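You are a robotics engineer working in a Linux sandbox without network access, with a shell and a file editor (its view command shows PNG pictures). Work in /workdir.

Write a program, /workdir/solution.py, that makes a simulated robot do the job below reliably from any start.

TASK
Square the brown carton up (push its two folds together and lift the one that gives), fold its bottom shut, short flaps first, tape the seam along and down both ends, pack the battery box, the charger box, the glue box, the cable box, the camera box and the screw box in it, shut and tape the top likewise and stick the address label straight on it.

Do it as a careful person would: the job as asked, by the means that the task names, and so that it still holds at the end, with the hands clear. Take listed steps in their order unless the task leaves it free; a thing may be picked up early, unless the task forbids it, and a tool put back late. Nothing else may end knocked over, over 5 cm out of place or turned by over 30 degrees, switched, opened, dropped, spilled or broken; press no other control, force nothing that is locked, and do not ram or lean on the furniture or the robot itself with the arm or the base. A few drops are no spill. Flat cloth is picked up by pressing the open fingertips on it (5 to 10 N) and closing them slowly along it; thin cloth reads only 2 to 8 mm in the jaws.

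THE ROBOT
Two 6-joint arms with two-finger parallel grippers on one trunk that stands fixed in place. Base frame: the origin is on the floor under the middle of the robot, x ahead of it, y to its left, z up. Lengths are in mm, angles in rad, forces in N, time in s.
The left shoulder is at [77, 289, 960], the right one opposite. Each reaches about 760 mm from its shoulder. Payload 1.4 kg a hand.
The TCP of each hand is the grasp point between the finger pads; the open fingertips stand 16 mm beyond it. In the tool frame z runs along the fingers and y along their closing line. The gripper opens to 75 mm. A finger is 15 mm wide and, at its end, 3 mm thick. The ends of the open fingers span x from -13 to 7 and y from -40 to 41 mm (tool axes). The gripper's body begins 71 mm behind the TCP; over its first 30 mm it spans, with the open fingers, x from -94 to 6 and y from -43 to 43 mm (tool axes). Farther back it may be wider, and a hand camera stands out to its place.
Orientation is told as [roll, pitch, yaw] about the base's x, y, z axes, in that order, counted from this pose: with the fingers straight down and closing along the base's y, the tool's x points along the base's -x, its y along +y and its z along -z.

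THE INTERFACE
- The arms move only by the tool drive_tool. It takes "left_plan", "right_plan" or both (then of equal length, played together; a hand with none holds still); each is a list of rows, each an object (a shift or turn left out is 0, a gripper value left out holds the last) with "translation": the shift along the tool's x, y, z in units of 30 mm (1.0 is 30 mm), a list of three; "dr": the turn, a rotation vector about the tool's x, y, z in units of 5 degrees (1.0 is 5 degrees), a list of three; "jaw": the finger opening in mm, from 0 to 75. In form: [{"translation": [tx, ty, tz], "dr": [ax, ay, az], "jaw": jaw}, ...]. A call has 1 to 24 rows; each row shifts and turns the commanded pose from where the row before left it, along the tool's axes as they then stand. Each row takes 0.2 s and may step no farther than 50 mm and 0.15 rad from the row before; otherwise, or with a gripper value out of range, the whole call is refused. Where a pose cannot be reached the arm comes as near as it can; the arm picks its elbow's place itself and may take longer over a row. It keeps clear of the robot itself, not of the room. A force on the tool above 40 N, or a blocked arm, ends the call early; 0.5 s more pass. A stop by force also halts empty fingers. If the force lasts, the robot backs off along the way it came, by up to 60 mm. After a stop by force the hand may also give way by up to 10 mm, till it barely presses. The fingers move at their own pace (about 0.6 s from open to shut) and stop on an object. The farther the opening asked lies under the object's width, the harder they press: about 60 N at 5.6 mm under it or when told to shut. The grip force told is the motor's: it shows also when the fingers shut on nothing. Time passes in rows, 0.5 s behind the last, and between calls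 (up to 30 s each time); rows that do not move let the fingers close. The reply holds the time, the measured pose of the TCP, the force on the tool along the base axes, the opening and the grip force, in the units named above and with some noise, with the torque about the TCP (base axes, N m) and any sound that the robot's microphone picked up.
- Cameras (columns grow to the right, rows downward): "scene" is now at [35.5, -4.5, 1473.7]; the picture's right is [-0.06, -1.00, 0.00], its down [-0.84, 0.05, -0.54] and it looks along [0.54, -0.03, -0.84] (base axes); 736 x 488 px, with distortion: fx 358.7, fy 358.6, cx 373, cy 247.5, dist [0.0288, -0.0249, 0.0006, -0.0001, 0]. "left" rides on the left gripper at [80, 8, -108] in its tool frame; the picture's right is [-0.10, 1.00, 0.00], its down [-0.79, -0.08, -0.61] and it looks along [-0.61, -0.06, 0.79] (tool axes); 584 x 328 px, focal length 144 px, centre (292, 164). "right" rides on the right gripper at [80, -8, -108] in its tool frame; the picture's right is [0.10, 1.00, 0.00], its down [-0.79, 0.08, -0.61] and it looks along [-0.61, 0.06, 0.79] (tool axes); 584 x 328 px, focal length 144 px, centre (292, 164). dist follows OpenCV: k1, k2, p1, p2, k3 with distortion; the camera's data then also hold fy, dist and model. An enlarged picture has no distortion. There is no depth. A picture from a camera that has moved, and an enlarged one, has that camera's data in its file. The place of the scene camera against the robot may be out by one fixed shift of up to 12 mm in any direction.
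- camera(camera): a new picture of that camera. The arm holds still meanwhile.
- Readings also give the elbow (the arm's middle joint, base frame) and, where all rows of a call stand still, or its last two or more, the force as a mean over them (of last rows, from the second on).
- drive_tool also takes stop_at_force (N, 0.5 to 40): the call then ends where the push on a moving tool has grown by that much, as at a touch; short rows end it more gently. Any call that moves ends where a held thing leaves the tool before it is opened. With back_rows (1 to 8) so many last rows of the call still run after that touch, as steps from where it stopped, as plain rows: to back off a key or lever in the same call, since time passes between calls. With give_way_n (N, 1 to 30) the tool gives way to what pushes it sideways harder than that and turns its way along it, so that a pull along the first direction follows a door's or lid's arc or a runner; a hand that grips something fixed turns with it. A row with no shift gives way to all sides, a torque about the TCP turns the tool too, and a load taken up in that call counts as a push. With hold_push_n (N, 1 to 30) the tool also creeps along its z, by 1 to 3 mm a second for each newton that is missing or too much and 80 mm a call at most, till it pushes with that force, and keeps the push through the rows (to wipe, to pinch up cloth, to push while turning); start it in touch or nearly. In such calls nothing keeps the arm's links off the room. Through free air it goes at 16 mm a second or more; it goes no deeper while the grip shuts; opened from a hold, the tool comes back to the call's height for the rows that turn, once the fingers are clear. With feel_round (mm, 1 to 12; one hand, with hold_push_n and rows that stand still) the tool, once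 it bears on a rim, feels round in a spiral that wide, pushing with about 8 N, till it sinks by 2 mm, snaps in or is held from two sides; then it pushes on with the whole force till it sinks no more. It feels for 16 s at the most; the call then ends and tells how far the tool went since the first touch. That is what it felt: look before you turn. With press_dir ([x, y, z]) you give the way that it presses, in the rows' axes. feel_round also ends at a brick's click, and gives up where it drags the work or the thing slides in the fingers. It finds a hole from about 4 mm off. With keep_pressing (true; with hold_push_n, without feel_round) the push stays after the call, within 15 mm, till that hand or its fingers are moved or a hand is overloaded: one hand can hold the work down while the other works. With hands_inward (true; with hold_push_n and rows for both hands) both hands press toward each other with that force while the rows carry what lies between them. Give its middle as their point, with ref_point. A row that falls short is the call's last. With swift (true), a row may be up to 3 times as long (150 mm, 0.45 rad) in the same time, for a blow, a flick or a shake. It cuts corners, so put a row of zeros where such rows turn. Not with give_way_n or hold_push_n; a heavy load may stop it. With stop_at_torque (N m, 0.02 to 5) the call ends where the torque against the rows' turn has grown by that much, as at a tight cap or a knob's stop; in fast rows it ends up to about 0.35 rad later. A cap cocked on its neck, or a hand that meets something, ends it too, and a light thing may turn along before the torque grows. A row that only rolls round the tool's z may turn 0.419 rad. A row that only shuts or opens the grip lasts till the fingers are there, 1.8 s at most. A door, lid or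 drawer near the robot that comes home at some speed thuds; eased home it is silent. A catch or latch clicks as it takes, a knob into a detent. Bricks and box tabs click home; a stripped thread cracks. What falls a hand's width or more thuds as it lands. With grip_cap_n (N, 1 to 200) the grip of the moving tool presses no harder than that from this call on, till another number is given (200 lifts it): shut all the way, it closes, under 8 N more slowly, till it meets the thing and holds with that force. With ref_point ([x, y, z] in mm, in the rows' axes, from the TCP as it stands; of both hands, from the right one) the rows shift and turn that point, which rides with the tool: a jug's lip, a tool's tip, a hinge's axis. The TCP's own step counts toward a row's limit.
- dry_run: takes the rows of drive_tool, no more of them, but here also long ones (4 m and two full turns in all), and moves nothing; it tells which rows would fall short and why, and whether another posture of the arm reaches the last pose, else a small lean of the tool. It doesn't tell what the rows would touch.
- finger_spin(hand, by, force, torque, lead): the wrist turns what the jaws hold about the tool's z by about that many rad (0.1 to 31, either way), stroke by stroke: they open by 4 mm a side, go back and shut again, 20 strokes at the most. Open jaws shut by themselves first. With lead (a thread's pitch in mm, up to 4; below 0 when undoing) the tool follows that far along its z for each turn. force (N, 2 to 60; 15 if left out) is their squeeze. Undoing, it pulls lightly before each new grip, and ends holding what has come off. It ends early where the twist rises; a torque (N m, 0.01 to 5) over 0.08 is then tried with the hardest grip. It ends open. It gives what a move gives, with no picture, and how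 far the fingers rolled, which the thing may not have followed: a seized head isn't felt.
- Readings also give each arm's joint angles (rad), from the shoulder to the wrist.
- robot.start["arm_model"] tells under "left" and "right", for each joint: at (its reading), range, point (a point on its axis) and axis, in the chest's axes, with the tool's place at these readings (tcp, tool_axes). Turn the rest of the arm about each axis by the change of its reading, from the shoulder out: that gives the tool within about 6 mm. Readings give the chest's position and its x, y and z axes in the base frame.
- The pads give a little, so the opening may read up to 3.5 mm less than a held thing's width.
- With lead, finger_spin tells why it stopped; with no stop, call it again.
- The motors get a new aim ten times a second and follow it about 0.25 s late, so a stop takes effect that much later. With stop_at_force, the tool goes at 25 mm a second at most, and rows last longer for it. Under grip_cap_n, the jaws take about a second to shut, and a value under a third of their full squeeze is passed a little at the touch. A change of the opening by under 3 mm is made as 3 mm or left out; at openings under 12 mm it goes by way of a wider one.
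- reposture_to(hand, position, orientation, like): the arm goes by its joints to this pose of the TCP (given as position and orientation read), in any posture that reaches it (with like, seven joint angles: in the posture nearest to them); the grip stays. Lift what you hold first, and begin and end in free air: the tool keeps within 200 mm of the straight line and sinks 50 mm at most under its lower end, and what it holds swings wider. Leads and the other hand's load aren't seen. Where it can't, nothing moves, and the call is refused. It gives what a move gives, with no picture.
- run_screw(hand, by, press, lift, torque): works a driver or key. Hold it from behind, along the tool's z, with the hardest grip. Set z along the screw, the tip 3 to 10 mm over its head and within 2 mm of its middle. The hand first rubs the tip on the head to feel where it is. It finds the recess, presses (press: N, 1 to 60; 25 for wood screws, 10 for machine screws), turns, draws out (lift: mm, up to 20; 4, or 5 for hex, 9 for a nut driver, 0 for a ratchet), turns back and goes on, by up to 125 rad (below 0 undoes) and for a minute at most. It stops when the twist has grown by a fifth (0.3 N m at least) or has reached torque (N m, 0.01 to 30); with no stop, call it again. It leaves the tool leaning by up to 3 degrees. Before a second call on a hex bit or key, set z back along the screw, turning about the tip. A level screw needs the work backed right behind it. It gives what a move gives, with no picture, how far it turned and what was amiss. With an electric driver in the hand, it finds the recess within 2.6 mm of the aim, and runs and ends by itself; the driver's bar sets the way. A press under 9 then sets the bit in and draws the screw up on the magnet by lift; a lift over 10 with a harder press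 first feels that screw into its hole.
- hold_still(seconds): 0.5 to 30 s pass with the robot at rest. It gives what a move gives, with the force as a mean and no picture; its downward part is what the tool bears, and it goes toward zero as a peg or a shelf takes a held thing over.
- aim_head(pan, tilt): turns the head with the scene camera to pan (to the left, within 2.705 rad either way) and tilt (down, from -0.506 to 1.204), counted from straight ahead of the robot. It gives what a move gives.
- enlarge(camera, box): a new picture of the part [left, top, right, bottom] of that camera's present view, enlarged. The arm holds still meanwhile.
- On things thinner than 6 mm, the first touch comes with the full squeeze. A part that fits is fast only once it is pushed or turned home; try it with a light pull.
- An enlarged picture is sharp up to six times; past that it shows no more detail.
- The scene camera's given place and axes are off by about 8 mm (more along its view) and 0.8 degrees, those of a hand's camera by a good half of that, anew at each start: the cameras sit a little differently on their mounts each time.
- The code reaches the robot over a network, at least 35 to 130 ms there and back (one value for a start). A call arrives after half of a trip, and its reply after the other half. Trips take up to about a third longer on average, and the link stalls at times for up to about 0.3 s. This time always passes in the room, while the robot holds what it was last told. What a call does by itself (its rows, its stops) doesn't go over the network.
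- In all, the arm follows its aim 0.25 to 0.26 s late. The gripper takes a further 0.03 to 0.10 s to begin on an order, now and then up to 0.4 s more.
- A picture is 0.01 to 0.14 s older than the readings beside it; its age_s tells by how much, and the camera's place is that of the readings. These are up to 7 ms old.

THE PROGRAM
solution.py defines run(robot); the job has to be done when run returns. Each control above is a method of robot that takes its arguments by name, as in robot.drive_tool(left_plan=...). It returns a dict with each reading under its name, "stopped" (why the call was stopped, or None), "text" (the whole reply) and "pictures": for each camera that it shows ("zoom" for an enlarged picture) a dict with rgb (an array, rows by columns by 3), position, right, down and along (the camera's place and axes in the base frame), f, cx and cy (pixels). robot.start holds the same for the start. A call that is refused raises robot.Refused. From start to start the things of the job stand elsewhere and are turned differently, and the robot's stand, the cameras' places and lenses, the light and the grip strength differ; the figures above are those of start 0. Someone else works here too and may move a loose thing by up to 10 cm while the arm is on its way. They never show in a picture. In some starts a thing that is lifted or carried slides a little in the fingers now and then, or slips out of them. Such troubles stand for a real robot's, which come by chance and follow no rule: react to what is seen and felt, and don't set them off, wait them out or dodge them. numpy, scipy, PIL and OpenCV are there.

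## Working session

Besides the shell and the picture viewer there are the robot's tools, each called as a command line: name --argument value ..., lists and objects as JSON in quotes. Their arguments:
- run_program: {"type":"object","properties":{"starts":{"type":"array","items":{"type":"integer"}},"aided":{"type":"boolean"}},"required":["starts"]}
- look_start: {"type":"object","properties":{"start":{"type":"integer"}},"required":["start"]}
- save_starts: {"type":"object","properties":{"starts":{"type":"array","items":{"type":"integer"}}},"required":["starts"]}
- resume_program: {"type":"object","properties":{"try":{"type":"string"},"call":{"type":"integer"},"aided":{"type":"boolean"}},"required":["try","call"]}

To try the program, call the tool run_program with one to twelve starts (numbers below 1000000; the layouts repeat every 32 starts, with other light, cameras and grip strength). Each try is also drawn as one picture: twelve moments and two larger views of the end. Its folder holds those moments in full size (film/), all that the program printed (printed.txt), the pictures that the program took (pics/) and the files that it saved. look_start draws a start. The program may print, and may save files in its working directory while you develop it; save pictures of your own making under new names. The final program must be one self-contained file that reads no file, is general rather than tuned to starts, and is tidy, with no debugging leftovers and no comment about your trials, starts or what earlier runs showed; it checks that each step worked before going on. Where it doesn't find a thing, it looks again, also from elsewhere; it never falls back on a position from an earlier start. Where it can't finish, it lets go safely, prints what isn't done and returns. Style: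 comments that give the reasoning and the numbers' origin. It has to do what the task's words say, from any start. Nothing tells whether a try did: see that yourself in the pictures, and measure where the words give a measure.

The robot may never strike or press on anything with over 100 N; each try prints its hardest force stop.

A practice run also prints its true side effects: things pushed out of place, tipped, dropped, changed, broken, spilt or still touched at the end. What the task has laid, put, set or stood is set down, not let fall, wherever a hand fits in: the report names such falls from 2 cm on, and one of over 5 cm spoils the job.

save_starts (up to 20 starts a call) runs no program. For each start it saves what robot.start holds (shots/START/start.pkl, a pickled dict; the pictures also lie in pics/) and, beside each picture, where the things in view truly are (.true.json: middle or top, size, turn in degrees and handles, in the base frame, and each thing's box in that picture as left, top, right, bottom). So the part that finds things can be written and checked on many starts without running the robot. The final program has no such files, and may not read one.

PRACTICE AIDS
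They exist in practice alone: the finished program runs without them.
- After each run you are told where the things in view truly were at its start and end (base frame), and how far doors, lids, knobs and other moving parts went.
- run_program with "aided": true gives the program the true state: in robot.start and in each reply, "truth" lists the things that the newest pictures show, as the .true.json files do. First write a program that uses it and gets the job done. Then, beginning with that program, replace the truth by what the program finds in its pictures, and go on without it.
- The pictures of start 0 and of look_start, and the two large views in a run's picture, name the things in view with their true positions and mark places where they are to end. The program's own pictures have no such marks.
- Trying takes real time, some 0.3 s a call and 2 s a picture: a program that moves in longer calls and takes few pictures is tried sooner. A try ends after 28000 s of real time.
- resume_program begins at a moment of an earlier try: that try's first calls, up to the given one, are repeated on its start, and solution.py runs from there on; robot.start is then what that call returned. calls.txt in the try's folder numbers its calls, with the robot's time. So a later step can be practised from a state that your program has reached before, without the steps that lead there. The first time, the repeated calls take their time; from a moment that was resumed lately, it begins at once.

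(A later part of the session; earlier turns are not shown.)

```bash
cd /workdir && cat src/job.py | sed -n 380,725p
```

```text
        """Both fingertips follow their flaps. Each pushes the harder the more its flap lags, and also along the flap
        against any slipping: nearer the crease it would shove the whole carton."""
        arms, forces = self.arms, both(lambda hand: vec(force, 0.5))
        for angle in angles[1:]:
            axes = both(lambda hand: np.array([normal_of(hand, angle), normal_of(hand, angle - 90)]))
            for _ in range(3):
                arms.together(lambda hand: pose_of(hand, angle), lambda hand: forces[hand] @ axes[hand], step=9, rows=2)
                lags = both(lambda hand: axes[hand] @ arms.lag(hand))
                forces = both(lambda hand: np.clip(forces[hand] + 0.2 * lags[hand], (1, -1.5), (most, 3.5)))
                if np.max(list(lags.values())) < 7:
                    break
            if np.max(list(lags.values())) > 25:
                raise Failed("a flap does not give")

    def come_to_flaps(self, pose_of, normal_of, angle):
        for hand in HANDS:
            self.scene.go(hand, shifted(pose_of(hand, angle, 18), 35 * Z), jaw=0)
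        self.confirm_carton()
        self.arms.together(lambda hand: pose_of(hand, angle, 18), step=12)
        self.arms.settle(*HANDS, within=2.5, tries=2)
        self.arms.together(lambda hand: pose_of(hand, angle), lambda hand: 2 * normal_of(hand, angle), step=6)

    def fold_short_flaps(self):
        """They stay shut only after they have been bent far in and held there."""
        arms, place, top, entries = self.arms, self.carton[:3], TOP[self.tipped], self.flaps(short=True)

        def pose_of(hand, angle, off=3.0):
            return short_flap_pose(hand, place, top, angle, off)

        def normal_of(hand, angle):
            return turn(Z, place[2]) @ vec(0, -SIDE[hand] * cos(angle), -sin(angle))

        first = min(0, *self.carton[entries])
        self.come_to_flaps(pose_of, normal_of, first)
        self.fold(pose_of, normal_of, (first, 20, 40, 60, 80, 100, 120, 140, 155), 3, 4)
        arms.hold(4)
        arms.follow(both(lambda hand: [pose_of(hand, angle) for angle in (130, 100, 70, 50)]), push=both(lambda hand: 0 * Z), step=10)
        arms.together(lambda hand: shifted(arms.goal(hand), 75 * Z - 30 * normal_of(hand, 0)), step=20)
        self.expect(entries, 88)
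        self.check_carton()
        if min(self.carton[entries]) < 70:
            raise Failed("a short flap springs back too far")
        self.expect(entries, 90)

    def crease_long_flaps(self):
        """Held shut for a while, they spring back to about 53 degrees: near enough for one hand to shut both."""
        arms, place, top, entries = self.arms, self.carton[:3], TOP[self.tipped], self.flaps(short=False)

        def pose_of(hand, angle, off=3.0):
            return long_flap_pose(hand, place, top, angle, off)

        def normal_of(hand, angle):
            return turn(Z, place[2]) @ vec(SIDE[hand] * cos(angle), 0, -sin(angle))

        first = min(self.carton[entries]) - 3
        self.come_to_flaps(pose_of, normal_of, first)
        self.fold(pose_of, normal_of, np.linspace(first, 90, 10), 5, 8)
        arms.together(lambda hand: pose_of(hand, 90), lambda hand: -9 * Z, rows=2)
        arms.hold(7)
        away = both(lambda hand: turn(Z, place[2]) @ Y * SIDE[hand])
        arms.together(lambda hand: pose_of(hand, 90), lambda hand: 0 * Z, rows=2)
        arms.follow(both(lambda hand: [pose_of(hand, 70), pose_of(hand, 50, 8), pose_of(hand, 30, 15),
                                       shifted(pose_of(hand, 30, 15), 150 * away[hand] + 30 * Z)]), step=12)
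        self.expect(entries, 53)
        self.check_carton()
        if min(self.carton[entries]) < 30:
            raise Failed("a long flap springs back too far")

    def fold_flaps(self):
        """A short flap that stands a few degrees too high jams the long ones, so a second try begins with it too."""
        self.check_carton()
        self.move_to(self.plan.tipping if self.tipped == 1 else self.plan.packing)
        if self.carton[self.flaps(short=False)].max() < 25:
            self.fold_short_flaps()
        self.crease_long_flaps()

    # ---- tape

    def see_gun_in_hand(self):
        if not self.holds("right"):
            raise Failed("the tape gun was lost")
        views = [self.scene.look("right"), self.scene.look_closer("slip")]
        if not self.scene.locate("slip", views, (3, 1, 3, 2, 6, 3), play=15):
            raise Failed("the tape gun does not sit in the hand as it should")
        held = gun_in_hand(self.world["slip"])
        self.note_grip("right", "gun", inverse(held))
        self.arms.arm["right"].point = held[0] + held[1] @ ROLLER
        return held

    def shut_long_flaps(self, place, top):
        """The open left fingers come down astride the seam and close in as the flaps go down."""
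        arms = self.arms
        arms.arm["left"].point = TIP_CORNER
        self.scene.go("left", straddle_pose(place, top, 75), jaw=75)
        self.confirm_carton()
        arms.settle("left", within=2, tries=2)
        arms.line("left", straddle_pose(place, top, 44), step=10, jaw=68)
        if self.carton[self.flaps(short=False)].min() < 80:
            for above, jaw, force in ((32, 58, 5), (18, 48, 9)):
                arms.line("left", straddle_pose(place, top, above), push=-force * Z, step=6, jaw=jaw, rows=2)
        arms.bear("left", straddle_pose(place, top, 0), HOLD_PUSH, step=6, jaw=42)
        if arms.spot("left")[2] > top + 13:
            raise Failed("the long flaps do not go down")
        self.expect(self.flaps(short=False), 89)

    def lay_tape(self):
        """Up the far right end wall, along the seam and down the other end, never leaving the card: tape holds only
        where the roller has pressed it, and is cut some 80 mm beyond the last such place. The soft hold lets the
        carton slide a little, so both edges are found by feel."""
        arms, scene, place, top = self.arms, self.scene, self.carton[:3], TOP[self.tipped]
        K, held, aside = turn(Z, place[2]), inverse(self.held["right"][1]), 0.0

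        def roll(along, height, pitch, push=(0, 0), step=7):
            nonlocal aside
            arms.line("right", taping_pose(place, held, along, height, pitch, aside), push=K @ vec(0, *push), step=step, swing=4)
            if not self.holds("right"):
                raise Failed("the tape gun was lost")
            off, along, height = K.T @ (arms.spot("right") - vec(*place[:2], 0))
            aside = np.clip(aside - 0.5 * off, -14, 14)
            return along, height

        scene.go("right", taping_pose(place, held, -190, top - 20, 25))
        self.shut_long_flaps(place, top)
        roll(-160, top - 55, 25, step=15)
        held = self.see_gun_in_hand()
        roll(-150, top - 55, 25)
        arms.settle("right", within=3)
        wall, _ = roll(-135, top - 55, 25, (5.5, 0), step=4)
        wall, _ = roll(min(wall, -130), top - 21, 25, (5.5, 0))
        # The arm yields 8 mm a newton, and the roller would shoot that far past the edge: so it eases off first.
        for up in range(-10, 24, 5):
            along, _ = roll(wall, top + up, 25, (2, 0))
            if along > wall + 10:
                break
        _, height = roll(max(along, wall + 18), top + 10, 25, (0, -6))
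        for along in (60, 105):
            _, height = roll(wall + along, height, 20, (1, -6))
        # The tape now holds the flaps; the left hand makes way and holds the carton by the far flap.
        arms.shift("left", 40 * Z, push=0 * Z, step=10)
        arms.arm["left"].point = TIP
        scene.go("left", pin_pose(place, top, 30), jaw=0, but=["carton"])
        arms.bear("left", pin_pose(place, top, -4), HOLD_PUSH, step=6)
        for along, pitch in ((140, 10), (175, 0), (205, -25), (235, -50)):
            _, height = roll(wall + along, height, pitch, (1, -6))
        for beyond in range(245, 285, 4):
            along, lower = roll(wall + beyond, height, -55, (1, -4))
            if lower < height - 8:
                break
        along, _ = roll(along, lower - 5, -58, (-5.5, -1))
        along, _ = roll(along, top - 30, -58, (-5.5, -1))
        for down in (1, 3, 4):
            along, height = roll(along, top - 55, -58, (-5.5, -down))
            if height < top - 48:
                break
        roll(along + 25, top - 55, -45)
        roll(along + 42, top - 58, -25)
        roll(along + 42, top + 55, -25, step=12)
        arms.shift("left", vec(0, 30, 40), push=0 * Z, step=12)

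    def tape(self):
        self.check_carton()
        if self.holds("right") and distance(self.carton, self.plan.taping) > 14:
            self.put("right", self.world["gun"])
        if not self.holds("right"):
            self.move_to(self.plan.taping)
            self.world["slip"] = np.zeros(6)
            self.fetch("gun")
            self.check_carton()
        self.lay_tape()
        self.scene.rest("left")
        self.put("right", self.world["gun"])
        self.check_carton()
        if not self.scene.sees_tape(TOP[self.tipped]):
            raise Failed("the tape does not run along the seam and down both ends")
        self.expect(self.flaps(short=False), 90)

    # ---- packing

    def over_carton(self):
        """The left hand's pose above the open top."""
        return best_of((entry_pose(self.carton, lean) for lean in (12, 18, 24, 30)), lambda pose: self.scene.room("left", pose, []))[0]

    def pack(self, name):
        arms, scene = self.arms, self.scene
        if name in self.packed:
            return
        self.check_carton()
        if name not in scene.on_table and not self.holds("left"):
            # It has slipped out of the fingers, maybe over the carton.
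            scene.go("left", self.over_carton())
            if scene.sees_inside(name):
                return self.packed.add(name)
        if self.holds("left") and distance(self.carton, self.plan.packing) > 14:
            self.park(name)
        self.move_to(self.plan.packing)
        self.fetch(name)
        entry, inside = self.over_carton(), packing_pose(self.carton, name, self.held["left"][1])
        scene.go("left", entry)
        if not self.holds("left"):
            raise Failed("the load was lost on the way")
        self.confirm_carton()
        arms.settle("left", within=3, tries=2)
        arms.line("left", blend(entry, inside, 0.8), step=15)
        self.packed.add(name)
        arms.line("left", shifted(inside, 10 * Z), step=10)
        self.set_down("left", inside, 13)
        arms.line("left", blend(inside, entry, 0.2), step=8)
        arms.line("left", entry, step=20)
        if not scene.sees_inside(name):
            scene.rest()
            if scene.seek(name):
                self.packed.remove(name)
                raise Failed("the box lies on the table")

    # ---- label

    def take_label(self):
        arms, scene, plan = self.arms, self.scene, self.plan
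        self.check_carton()
        if not scene.locate("label", [scene.look_closer("label")], (8, 8, 3)):
            scene.find("label")
        if plan.labelling_needs(self.carton[:3])[1] < 0.5:
            self.move_to(plan.choose(places_near(self.carton, range(325, 461, 15), range(-20, -261, -20), range(0, 61, 15)), plan.labelling_needs))
        place, grasp = self.world["label"], plan.label_grasp(self.carton)[0]
        scene.go("left", label_pose(place, -95, LABEL_HEIGHT + 10, *grasp), jaw=26)
        arms.line("left", label_pose(place, -75, LABEL_HEIGHT, *grasp), step=12)
        arms.settle("left")
        arms.line("left", label_pose(place, LABEL_GRIP, LABEL_HEIGHT, *grasp), step=6)
        arms.settle("left", tries=2)
        arms.grip("left", 0)
        self.held["left"] = "label", grasp[0]
        arms.follow({"left": [label_pose(place, LABEL_GRIP - back, LABEL_HEIGHT + up, *grasp) for back, up in ((10, 8), (30, 25), (60, 60), (100, 150))]}, step=7)
        # It hangs on from the fingertips, sagging a little.
        arms.arm["left"].carried = np.array([(0, 0.2 * grasp[0] / 90 * z, 16 + z, 38) for z in (30, 70)])

    def stick_label(self):
        arms, scene = self.arms, self.scene
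        if not self.holds("left"):
            self.take_label()
        top, spot, roll = TOP[3], label_spot(self.carton), self.held["left"][1]
        scene.go("left", label_pose(spot, -11, top + 110, roll))
        arms.line("left", label_pose(spot, -11, top + 88, roll))
        arms.settle("left")
        arms.follow({"left": [label_pose(spot, along, top + up, roll) for along, up in ((-11, 70), (-21, 55), (-31, 35), (-39, 15), (-42, 5))]}, step=6)
        arms.arm["left"].carried = EMPTY

        def dab(along, across, then=lambda: None):
            arms.line("right", dab_pose(spot, along, across, 12), step=15)
            arms.line("right", dab_pose(spot, along, across), push=-4 * Z, step=4)
            then()
            arms.line("right", dab_pose(spot, along, across, 12), push=0 * Z, step=6)

        def let_go():
            arms.grip("left", 14)
            arms.line("left", label_pose(spot, -85, top + 8, roll), step=5)
            self.forget("left")

        scene.go("right", dab_pose(spot, 42, 0, 40), jaw=0)
        dab(42, 0, let_go)
        arms.line("left", label_pose(spot, -130, top + 50, roll))
        scene.rest("left")
        for along, across in ((0, 0), (-42, 22), (-42, -22), (42, -22), (42, 22)):
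            dab(along, across)
        arms.shift("right", 40 * Z)
        self.check_carton()
        self.world["label"] = np.r_[spot, top]
        if not scene.locate("label", [scene.look_closer("carton")]):
            raise Failed("the label is not on the carton")

    def return_gun(self):
        for _ in range(4):
            self.refind("gun")
            if self.holds("right"):
                self.put("right", self.gun_home)
            # Well within the 50 mm and 30 degrees that are allowed.
            if np.linalg.norm((self.world["gun"] - self.gun_home)[:2]) < 25 and abs(wrap(self.world["gun"][2] - self.gun_home[2])) < 15:
                return
            blocks = self.scene.blocks("gun")
            grasp, mark = best_of(grasps_for("gun"), lambda grasp: min(self.plan.grasp_room("gun", state, grasp, blocks)
                                                                      for state in (self.world["gun"], self.gun_home)))
            if mark < -0.3:
                self.park("gun")
            else:
                self.take("gun", grasp)
        raise Failed("the tape gun could not be put back")

    # ---- the whole

    def free_hands(self):
        """Whatever is still held is laid down."""
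        if self.holds("left") and self.held["left"][0] in BOXES:
            self.park(self.held["left"][0])
        self.scene.rest()

    def steps(self):
        def closing(end):
            return [(f"fold the {end} flaps", self.fold_flaps), (f"tape the {end}", self.tape)]

        return [("look round", self.look_round), ("make room", self.make_room), ("square the carton up", self.square_up),
                ("turn its bottom up", lambda: self.tip_till(1)), *closing("bottom"), ("stand it upright", lambda: self.tip_till(3)),
                *((f"pack the {name} box", functools.partial(self.pack, name)) for name in BOXES),
                *closing("top"), ("stick the label on", self.stick_label)]

    def back_off(self):
        """Stop pushing, then draw the hands back along their fingers and up; out of the carton straight up."""
        arms = self.arms
        arms.together(arms.pose, lambda hand: 0 * Z, rows=3)
        for hand in HANDS:
            if not self.holds(hand):
                self.forget(hand)
            p, R = arms.goal(hand)
            if hand == "left" and self.tipped == 3 and p[2] < TOP[3] + 60 and gap(np.array([(*p, 0)]), [self.scene.block_of("carton")]) < -15 \
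                    and self.carton[self.flaps(short=True)].max() < 45:
                arms.line(hand, self.over_carton(), step=12)
                continue
            options = [(p - back * R[:, 2] + up * Z, R) for back, up in ((35, 35), (0, 45), (40, 0), (0, 0))]
            if self.held.get(hand, "-")[0] == "gun" and abs(R[2, 2]) < 0.5:
                # The roller comes off an end wall first.
                outward = turn(Z, self.carton[2]) @ Y
                outward *= np.sign(outward @ (arms.spot(hand) - local(self.carton, 0, 0, 0)))
                options = [(p + out * outward + up * Z, R) for out, up in ((25, 70), (0, 70), (0, 0))]
            arms.line(hand, best_of(options, lambda pose: 1 + self.scene.room(hand, pose, []))[0], step=12)

    def attempt(self, name, step):
        """Each step begins by looking, so after a mishap it can simply be begun again."""
        for _ in range(4):
            try:
                step()
                return True
            except (Failed, self.robot.Refused) as trouble:
                print(f"{name}: {trouble}")
            try:
                self.back_off()
            except (Failed, self.robot.Refused) as trouble:
                print(f"backing off: {trouble}")
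        return False


def run(robot):
    job = Job(robot)
    steps = job.steps()
    while steps and job.attempt(*steps[0]):
        del steps[0]
    tidying = [("put the tape gun back", job.return_gun)] * (job.gun_home is not None) + [("clear the hands", job.free_hands)]
    steps += [step for step in tidying if not job.attempt(*step)]
    print("Not done: " + "; ".join(name for name, _ in steps) if steps else "The parcel is packed, taped and labelled.")
```

```bash
cd /workdir && cat src/poses.py src/plan.py
```

```text
# ---------------------------------------------------------------- the hands' poses at the carton

def ledge_pose(place, ahead, height):
    """The left fingertip's corner at the near edge of the flat carton, leant so far that the rising flap misses
    it; leant more to the right where the carton is hard to reach."""
    return tip_at(local(place, ahead, -16, height), leaning(place[2], 34, -np.clip(25 - (place[1] + 150) / 4, 25, 45), 90), TIP_CORNER)


def lifting_pose(place, angle, table=TABLE + 2.5):
    """The right fingers as a wedge under the right fold; as that rises they move to the face of its wall."""
    R = leaning(place[2], 10, 40)
    at_fold = local(place, -35, -HALF_LONG - 172 * cos(angle), table + 2 + 172 * sin(angle)) + R[:, 2] * min(4 + angle, 25)
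    on_wall = local(place, -20, -HALF_LONG - 150 * cos(angle) - 8 * sin(angle), table + 2 + 150 * sin(angle) - 8 * cos(angle))
    return tip_at(at_fold + (on_wall - at_fold) * np.clip((angle - 60) / 30, 0, 1), R)


def poke_pose(hand, stop, lean, off=0.0):
    """A shut fingertip on an end wall. A stop is the point between the fingertips, the carton's yaw and how far it
    has been tipped; the lean is forward and inward."""
    (point, yaw, tipped), side = stop, SIDE[hand]
    return tip_at(point + turn(Z, yaw) @ Y * side * (HALF_LONG + 3 + off), leaning(yaw, lean[0] - tipped, -lean[1] * side))


def short_flap_pose(hand, place, top, angle, off=3.0):
    """A fingertip outside a short flap. Past 100 degrees it moves toward the crease and stands more upright,
    to stay clear of the end wall."""
    side, past = SIDE[hand], max(angle - 100, 0)
    arm = 68 - 0.3 * past
    point = local(place, 0, side * (HALF_LONG + 1 - arm * sin(angle) + off * cos(angle)), top - 4 + arm * cos(angle) + off * sin(angle))
    return tip_at(point, leaning(place[2], 5, -side * (28 - 0.3 * past), 90 * side))


def long_flap_pose(hand, place, top, angle, off=3.0):
    """The left fingertip outside the near long flap, the right one outside the far flap, leant as its reach needs."""
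    side, arm = SIDE[hand], 70 - 0.2 * max(angle - 50, 0)
    point = local(place, -side * (HALF_WIDE + 2 - arm * sin(angle) + off * cos(angle)), 5 * side - 5, top - 1 + arm * cos(angle) + off * sin(angle))
    forward = 10 if hand == "left" else np.clip(6 + (math.hypot(place[0] + 25, place[1] + 280) - 450) / 2.5, 6, 24)
    return tip_at(point, leaning(place[2], forward, -48 * side, 90 * side))


def straddle_pose(place, top, above):
    """The open left fingers astride the seam, one on each long flap. They stand as upright as the arm's reach
    allows: so they can press hardest."""
    lean = max(25 + (math.hypot(place[0] - 60, place[1] - 300) - 550) / 5, 21) + above / 6
    return tip_at(local(place, 0, 45, top + 1 + above), leaning(place[2], 0, -lean, 90), TIP_CORNER)


def pin_pose(place, top, above):
    """The left fingertip on the far flap, beside the roller's track."""
    return tip_at(local(place, 66, 30, top + above), leaning(place[2] - 142, 52, 0, -90))


def peering_pose(place, top):
    """The right hand beside the far right end wall, which the scene camera cannot see."""
    return tip_at(local(place, 30, -210, top), leaning(place[2], 60, 0))


def taping_pose(place, held, along, height, pitch, aside=0.0):
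    """The right hand level, across the seam, with the gun's head down and pitched toward the way it goes. The
    place given is the roller's; held is the gun's pose in the tool frame."""
    gun = tip_at(local(place, aside, along, height), leaning(place[2], 90, 0, pitch) @ TAPE_GRIP[1].T, ROLLER)
    return compose(gun, inverse(held))


def balls_of(name, pose):
    """Balls that cover a box or the gun at this pose."""
    if name == "gun":
        balls = np.array([(*ROLL, 56), (*ROLLER, 14), (*(ROLL + ROLLER) / 2, 30), (-110, HANDLE_Y, 0, 17), (-142, HANDLE_Y, 0, 17)])
    else:
        length, width, height = BOXES[name]
        balls = np.array([(x * (length - height), y * (width - height), height, height) for x in (-1, 0, 1) for y in (-1, 1)]) / 2
    return np.column_stack([balls[:, :3] @ pose[1].T + pose[0], balls[:, 3]])


def hand_for(name):
    return "right" if name == "gun" else "left"


def frame_of(name, state):
    return on_table(state, GUN_HEIGHT if name == "gun" else TABLE)


def grasps_for(name, upright=False):
    """Tool poses in a thing's own frame, the plainest first. For packing only nearly upright ones will do; they hold
    a box 18 mm off its middle, so that the hand's bulk and its camera both fit between the carton's ends."""
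    if name == "gun":
        others = [(0, 0), (15, 0), (30, 0), (40, 0), (15, 180), (-15, 180), (-15, 0)]
        return [TAPE_GRIP] + [(CARRY_POINT, leaning(0, forward, 0, roll)) for forward, roll in others if not upright]
    length, _, height = BOXES[name]
    leans = [(10, 0)] if upright else [(f * s, side) for side in (0, 9, -9) for f in range(0, 51, 10) for s in (1, -1)]
    yaws = (0, 180) if upright or length > 60 else (0, 180, 90, 270)
    return [tip_at(turn(Z, yaw) @ vec(18 * upright, 0, max(height - 15, 5 + 10 * abs(sin(forward)))), leaning(yaw, forward, side))
            for forward, side in leans for yaw in yaws]


def width_in(name, grasp):
    """How wide the thing is between the fingers."""
    return 21.0 if name == "gun" else BOXES[name][1 if abs(grasp[1][1, 1]) > 0.7 else 0]


# Where each box goes: how far ahead of the carton's middle, on which other box, and how far the hand leans for it
# to get its bulk past the wall. The ends stay free for the short flaps to swing in.
LANES = {"battery": (-3, (), 0), "charger": (54, (), 22), "glue": (-55, (), -14),
         "cable": (-3, ("battery",), 0), "camera": (50, ("charger",), 18), "screw": (-3, ("battery", "cable"), 0)}


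def packing_pose(place, name, grasp):
    """The left hand lengthwise in the carton, camera to the left: only so does it fit in."""
    ahead, under, lean = LANES[name]
    height = TABLE + 2 * CARD + sum(BOXES[other][2] for other in under) + BOXES[name][1] / 2 * abs(sin(lean))
    K = turn(Z, place[2]) @ turn(Y, -lean) @ turn(Z, 90 if grasp[1][0, 0] > 0 else -90)
    return compose((local(place, ahead, 0, height), K), grasp)


def entry_pose(place, lean):
    """A held box just over the open top flaps."""
    return tip_at(local(place, 0, -12, MIDDLE[3] + HALF_HIGH + FLAP + 42), leaning(place[2], lean * 2 / 3, -lean, 90))


def label_pose(place, along, height, roll, lean=55):
    """The left fingers slanting down toward the label, one over and one under it."""
    return tip_at(local(place, along, 0, height), leaning(place[2], lean, 0, roll))


def label_spot(place):
    """On the near long flap, long side along the seam, as the board shows it."""
    return vec(*local(place, -42, 0, 0)[:2], place[2] - 90)


def dab_pose(spot, along, across, above=0.0):
    """The right fingertip on the label."""
    return tip_at(local(spot, along, across, TOP[3] + above), leaning(spot[2], -25, 25))


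def poke_point(place, tipped, offset):
    """The point between the fingertips: so far from the walls' middle toward the top flaps."""
    return local(place, 0, 0, MIDDLE[tipped]) + turn(Z, place[2]) @ turn(Y, 90 * tipped) @ X * offset


def moving_way(start, end, tipped):
    """Stops that take the carton elsewhere, held over its centre of mass. On its taped bottom it is slid, as it may
    be too heavy for the fingertips; else it is lifted a little, so that no open flap catches on the table."""
    a, b = (poke_point(place, tipped, (0, -10, 0, 18)[tipped]) for place in (start, end))
    way = [(a + (b - a) * t, start[2] + (end[2] - start[2]) * t, 0) for t in (0, 0.25, 0.5, 0.75, 1)]
    return way if tipped == 3 else [way[0], *((point + 7 * Z, yaw, 0) for point, yaw, _ in way), way[-1]]


def tipping_way(start, end, tipped):
    """Stops that turn the carton a quarter round its centre of mass, its lowest edge 20 mm over the table."""
    offset = 13 if tipped else 0
    a, b = poke_point(start, tipped, offset), poke_point(end, tipped + 1, offset)
    way = [(a, start[2], 0)]
    for angle in range(0, 91, 15):
        point = a + (b - a) * angle / 90
        point[2] = TABLE + 20 + (a[2] - TABLE) * cos(angle) + (b[2] - TABLE) * sin(angle)
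        way.append((point, start[2] + (end[2] - start[2]) * angle / 90, angle))
    return way + [(b - Z, end[2], 90)]


def squeeze_for(way):
    """Newtons on each end wall: turning the carton over in the air needs more than shifting it."""
    return 10.0 if way[-1][2] else 8.0


def flat_between(a, b, t):
    """The flat carton part of the way from one place to another, turning about its own middle."""
    start, end = local(a, 0, -HALF_WIDE, 0), local(b, 0, -HALF_WIDE, 0)
    yaw = a[2] + wrap(b[2] - a[2]) * t
    return vec(*local((*(start + (end - start) * t)[:2], yaw), 0, HALF_WIDE, 0)[:2], yaw)


def flat_footprint(place, left=HALF_LONG):
    return footprint(place, (-HALF_HIGH - FLAP, HALF_HIGH + FLAP), (-HALF_LONG - 2 * HALF_WIDE, left))


# ---------------------------------------------------------------- where to work

# The carton slides at about a third of the force that holds it down, and the tape needs 5 N on its walls.
LEDGE_PUSH, HOLD_PUSH = vec(2, 0, -10), vec(0, 0, -18)


class Plan:
    """The work places. Each is the one nearest to a handy spot at which all the poses of its step are in reach and
    clear of the fixtures. keep_out is the space that the steps need, as balls; loose things must leave it."""

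    def __init__(self, scene):
        self.scene, self.near = scene, scene.world["table"][0][0]
        self.fixtures, self.keep_out = scene.fixtures(), np.zeros((0, 4))
        flat, handy = scene.world["carton"][:3], vec(np.clip(self.near + 110, 400, 430), -50, 0)
        xs, ys = range(340, 461, 15), range(-5, -171, -15)
        self.tipping = self.choose(places_near(handy, xs, ys, [0]), self.tipping_needs)
        # Both arms reach a seam only when it runs slantwise, from far right to near left.
        self.taping = self.choose(places_near(vec(430, -105, 44), range(400, 451, 10), range(-75, -136, -10), (41, 44, 47)), self.taping_needs)
        self.packing = self.choose([self.tipping] + places_near(self.tipping, xs, ys, [0]), self.packing_needs)
        self.keep_out_when_square = self.keep_out
        options = places_near(flat, range(425, 561, 15), range(-60, -261, -20), (-8, 0, 8, 16))
        self.squaring = self.choose([flat] + options if abs(flat[2]) < 20 else options, self.squaring_needs)
        self.drag_route(flat)

    def choose(self, places, needs):
        """needs gives what the carton covers, a first rating and the poses, each with its push and its load."""
        best = -math.inf

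        def rating(place):
            nonlocal best
            covered, mark, poses = needs(place)
            mark = min(mark, gap(covered, self.fixtures) / 12)
            for hand, pose, push, carried in poses if mark > best else ():
                mark = min(mark, self.scene.room(hand, pose, self.fixtures, push, carried=carried))
                if mark <= best:
                    break
            best = max(best, mark)
            return mark

        place, _ = best_of(places, rating)
        covered, _, poses = needs(place)
        self.keep_out = np.vstack([self.keep_out, covered, *(arm_balls(hand, pose, 0, carried) for hand, pose, _, carried in poses)])
        self.keep_out = self.keep_out[self.keep_out[:, 2] - self.keep_out[:, 3] < TABLE + 75]
        return place

    def support(self, place, least):
        """The rating of a place that must be at least so far from the table's near edge."""
        return (place[0] - self.near - least) / 15

    def pokes(self, way, blocks):
        """For each hand the lean with which it can follow these stops, and the worse of the two ratings."""
        tips = way[-1][2] > 0
        leans = [(forward, inward) for inward in (42, 36, 50, 58) + (() if tips else (30, 26))
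                 for forward in ((70, 64, 76, 58) if tips else (40, 55, 65, 75, 25, 10))]

        def rating(hand, lean):
            mark = math.inf
            for stop, off in ((way[0], 40), (way[-1], 40), (way[0], 0), (way[len(way) // 2], 0), (way[-1], 0)):
                push = turn(Z, stop[1]) @ Y * -SIDE[hand] * (0 if off else squeeze_for(way))
                mark = min(mark, self.scene.room(hand, poke_pose(hand, stop, lean, off), blocks, push))
                if mark < -1:
                    break
            return mark

        found = both(lambda hand: best_of(leans, functools.partial(rating, hand)))
        return both(lambda hand: found[hand][0]), min(mark for _, mark in found.values())

    def poking(self, way):
        leans, _ = self.pokes(way, self.fixtures)
        for hand, stop, off in itertools.product(HANDS, (way[0], way[-1]), (0, 40)):
            yield hand, poke_pose(hand, stop, leans[hand], off), turn(Z, stop[1]) @ Y * -SIDE[hand] * (0 if off else squeeze_for(way)), EMPTY

    @staticmethod
    def folding(place, top):
        for hand in HANDS:
            for angle, off in ((0, 18), (90, 3)):
                for pose_of in (short_flap_pose, long_flap_pose):
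                    yield hand, shifted(pose_of(hand, place, top, angle, off), (0 if angle else 35) * Z), (0, 0, 0), EMPTY

    def squaring_needs(self, place):
        def poses():
            yield "left", ledge_pose(place, -150, TABLE), (0, 0, -3), EMPTY
            yield "left", ledge_pose(place, -125, TABLE + CARD), LEDGE_PUSH, EMPTY
            for angle in (0, 30, 148):
                yield "right", lifting_pose(place, angle), (0, 0, 0), EMPTY
            yield "right", shifted(lifting_pose(place, 0), -20 * Y), (0, 0, 0), EMPTY
            yield from self.poking(moving_way(place, self.tipping, 0))
        return flat_footprint(place, HALF_LONG + 70), self.support(place, 150), poses()

    def tipping_needs(self, place):
        def poses():
            yield from self.folding(place, TOP[1])
            for tipped in (0, 1):
                yield from self.poking(tipping_way(place, place, tipped))
        return footprint(place, (-148, 148), (-126, 126)), self.support(place, 50), poses()

    def taping_needs(self, place):
        """The roller pushes the carton along and turns it a little: the poses for the last wall and for the way back allow for that."""
        held = gun_in_hand(np.zeros(6))
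        leaving = ((160, 10, -55), (160, -54, -58), (205, -58, -25), (205, 55, -25))

        def poses():
            for tipped, top in TOP.items():
                for along, up, pitch in ((-165, -55, 25), (-130, 12, 25), *leaving):
                    yield "right", taping_pose(place, held, along, top + up, pitch), (0, 0, 0), balls_of("gun", held)
                for pose_of, above in ((straddle_pose, 75), (pin_pose, 30)):
                    yield "left", pose_of(place, top, 0), HOLD_PUSH, EMPTY
                    yield "left", pose_of(place, top, above), (0, 0, 0), EMPTY
                yield from self.poking(moving_way(self.tipping, place, tipped))
            yield from self.poking(moving_way(place + (8, 10, 4), self.tipping, 1))

        # The robot keeps its arms 25 mm farther apart than their balls need; the gun may come 10 mm into them.
        pinning, between = arm_balls("left", pin_pose(place, TOP[1], 0), 0), math.inf
        for pose in (taping_pose(place, held, along, TOP[1] + up, pitch) for along, up, pitch in leaving):
            between = min(between, gap_between(pinning, arm_balls("right", pose, 22)) - 25, gap_between(pinning, balls_of("gun", compose(pose, held))) + 10)
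        covered = np.vstack([footprint((*place[:2], yaw), (-92, 92), (-126, 150)) for yaw in (0, place[2] / 2, place[2])])
        return covered, min(self.support(place, 65), between / 12), poses()

    def packing_needs(self, place):
        def poses():
            yield from self.folding(place, TOP[3])
            yield "left", entry_pose(place, 24), (0, 0, 0), EMPTY
            for name in BOXES:
                yield "left", packing_pose(place, name, grasps_for(name, upright=True)[0]), (0, 0, 0), EMPTY
        return footprint(place, (-92, 92), (-126, 126)), self.support(place, 40), poses()

    def label_grasp(self, place):
        """The roll and lean with which the left hand gets at the label past the shut carton, and their rating."""
        label, carton = self.scene.world["label"], (*on_table(place, MIDDLE[3]), vec(HALF_WIDE, HALF_LONG, HALF_HIGH) + CARD)
        return best_of([(roll, lean) for lean in (55, 65, 45, 75) for roll in (90, -90)], lambda grasp: min(
            *(self.scene.room("left", label_pose(label, along, LABEL_HEIGHT, *grasp), [carton], jaw=26) for along in (-95, LABEL_GRIP)),
            *(self.scene.room("left", label_pose(label_spot(place), along, TOP[3] + up, grasp[0]), []) for along, up in ((-11, 110), (-85, 8)))))

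    def labelling_needs(self, place):
        def poses():
            yield "right", dab_pose(label_spot(place), -42, 22), (0, 0, -4), EMPTY
            yield "right", dab_pose(label_spot(place), 42, 22, 40), (0, 0, 0), EMPTY
            yield from self.poking(moving_way(self.taping, place, 3))
        return footprint(place, (-92, 92), (-126, 126)), min(self.support(place, 65), self.label_grasp(place)[1]), poses()

    def drag_route(self, start):
        """Where the flat carton is dragged to: straight to the squaring place, or by way of one other."""
        end, blocks = self.squaring, self.fixtures + STAND
        if distance(start, end) < 1:
            return []
        least = min(10, *(gap(flat_footprint(place), blocks) for place in (start, end)))

        def swept(stops):
            return [flat_between(a, b, t) for a, b in zip([start] + stops, stops) for t in np.linspace(0, 1, 2 + int(distance(a, b) / 30))]

        def rating(stops):
            return min(min(1.3 + (gap(flat_footprint(place), blocks) - least) / 10, (local(place, 0, -HALF_WIDE, 0)[0] - self.near - 80) / 15)
                       for place in swept(stops))

        halfway = flat_between(start, end, 0.5)
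        detours = places_near(halfway, halfway[0] + np.arange(-90, 31, 30), halfway[1] + np.arange(-120, 61, 30), (start[2], halfway[2], end[2]))
        stops, _ = best_of([[end]] + [[via, end] for via in detours], rating)
        self.keep_out = np.vstack([self.keep_out, *map(flat_footprint, swept(stops))])
        return stops

    def grasp_room(self, name, state, grasp, blocks):
        """The rating of a grasp on a thing at this place, with the fingers open, and of the pose above it."""
        hand, pose = hand_for(name), compose(frame_of(name, state), grasp)
        jaw = width_in(name, grasp) + 14
        mark = self.scene.room(hand, pose, blocks, jaw=jaw, carried=EMPTY)
        return mark if mark < -1 else min(mark, self.scene.room(hand, shifted(pose, 55 * Z), blocks, jaw=jaw, carried=EMPTY))

    def out_of_the_way(self, name, state):
        """The rating of a place for a box or the gun: below 0 in the way of the work, 0.3 or more outside it, the
        more the better it can be taken upright when its turn comes."""
        mark = gap(self.keep_out, [self.scene.block_of(name, state)]) / 8
        if mark < 0.3:
            return mark - 0.3
        standing = (*on_table(self.packing, TABLE + 95), vec(HALF_WIDE + 8, HALF_LONG + 8, 95))
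        blocks = self.scene.blocks(name, "carton") + [standing]
        return np.clip(0.5 + best_of(grasps_for(name, upright=True), lambda grasp: self.grasp_room(name, state, grasp, blocks))[1], 0.3, mark)

    def parking(self, name, grasp):
        """The best place for a thing that will be held with this grasp, and its rating."""
        (near, right), (_, left) = self.scene.world["table"]
        state, others = self.scene.world[name], self.scene.blocks(name)
        if name == "gun":
            options = places_near(state, np.arange(near + 60, 690, 30), np.arange(max(right + 110, -760), -330, 30), range(-10, 101, 15))
        else:
            # Filling up from the near left corner leaves the most room for the rest.
            corner = vec(near, min(left, 480), 0)
            options = places_near(corner, np.arange(near + 35, 560, 15), np.arange(corner[1] - 30, 0, -15), [0])
            options = [option + (0, 0, yaw) for option in options for yaw in (0, 180, -90, 90, -45, 135)]

        def rating(option):
            middle, K, half = self.scene.block_of(name, option)
            extent = np.abs(K) @ half
            mark = 1.0 if name == "gun" else min(option[0] - extent[0] - near, left - option[1] - extent[1]) / 8
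            if mark >= 0:
                mark = min(mark, (gap(footprint(option, (-half[0], half[0]), (-half[1], half[1])), others) - 12) / 10)
            if mark >= 0:
                mark = min(mark, self.grasp_room(name, option, grasp, others))
            return mark - 100 if mark < 0 else min(mark, self.out_of_the_way(name, option))

        return best_of(options, rating)
```

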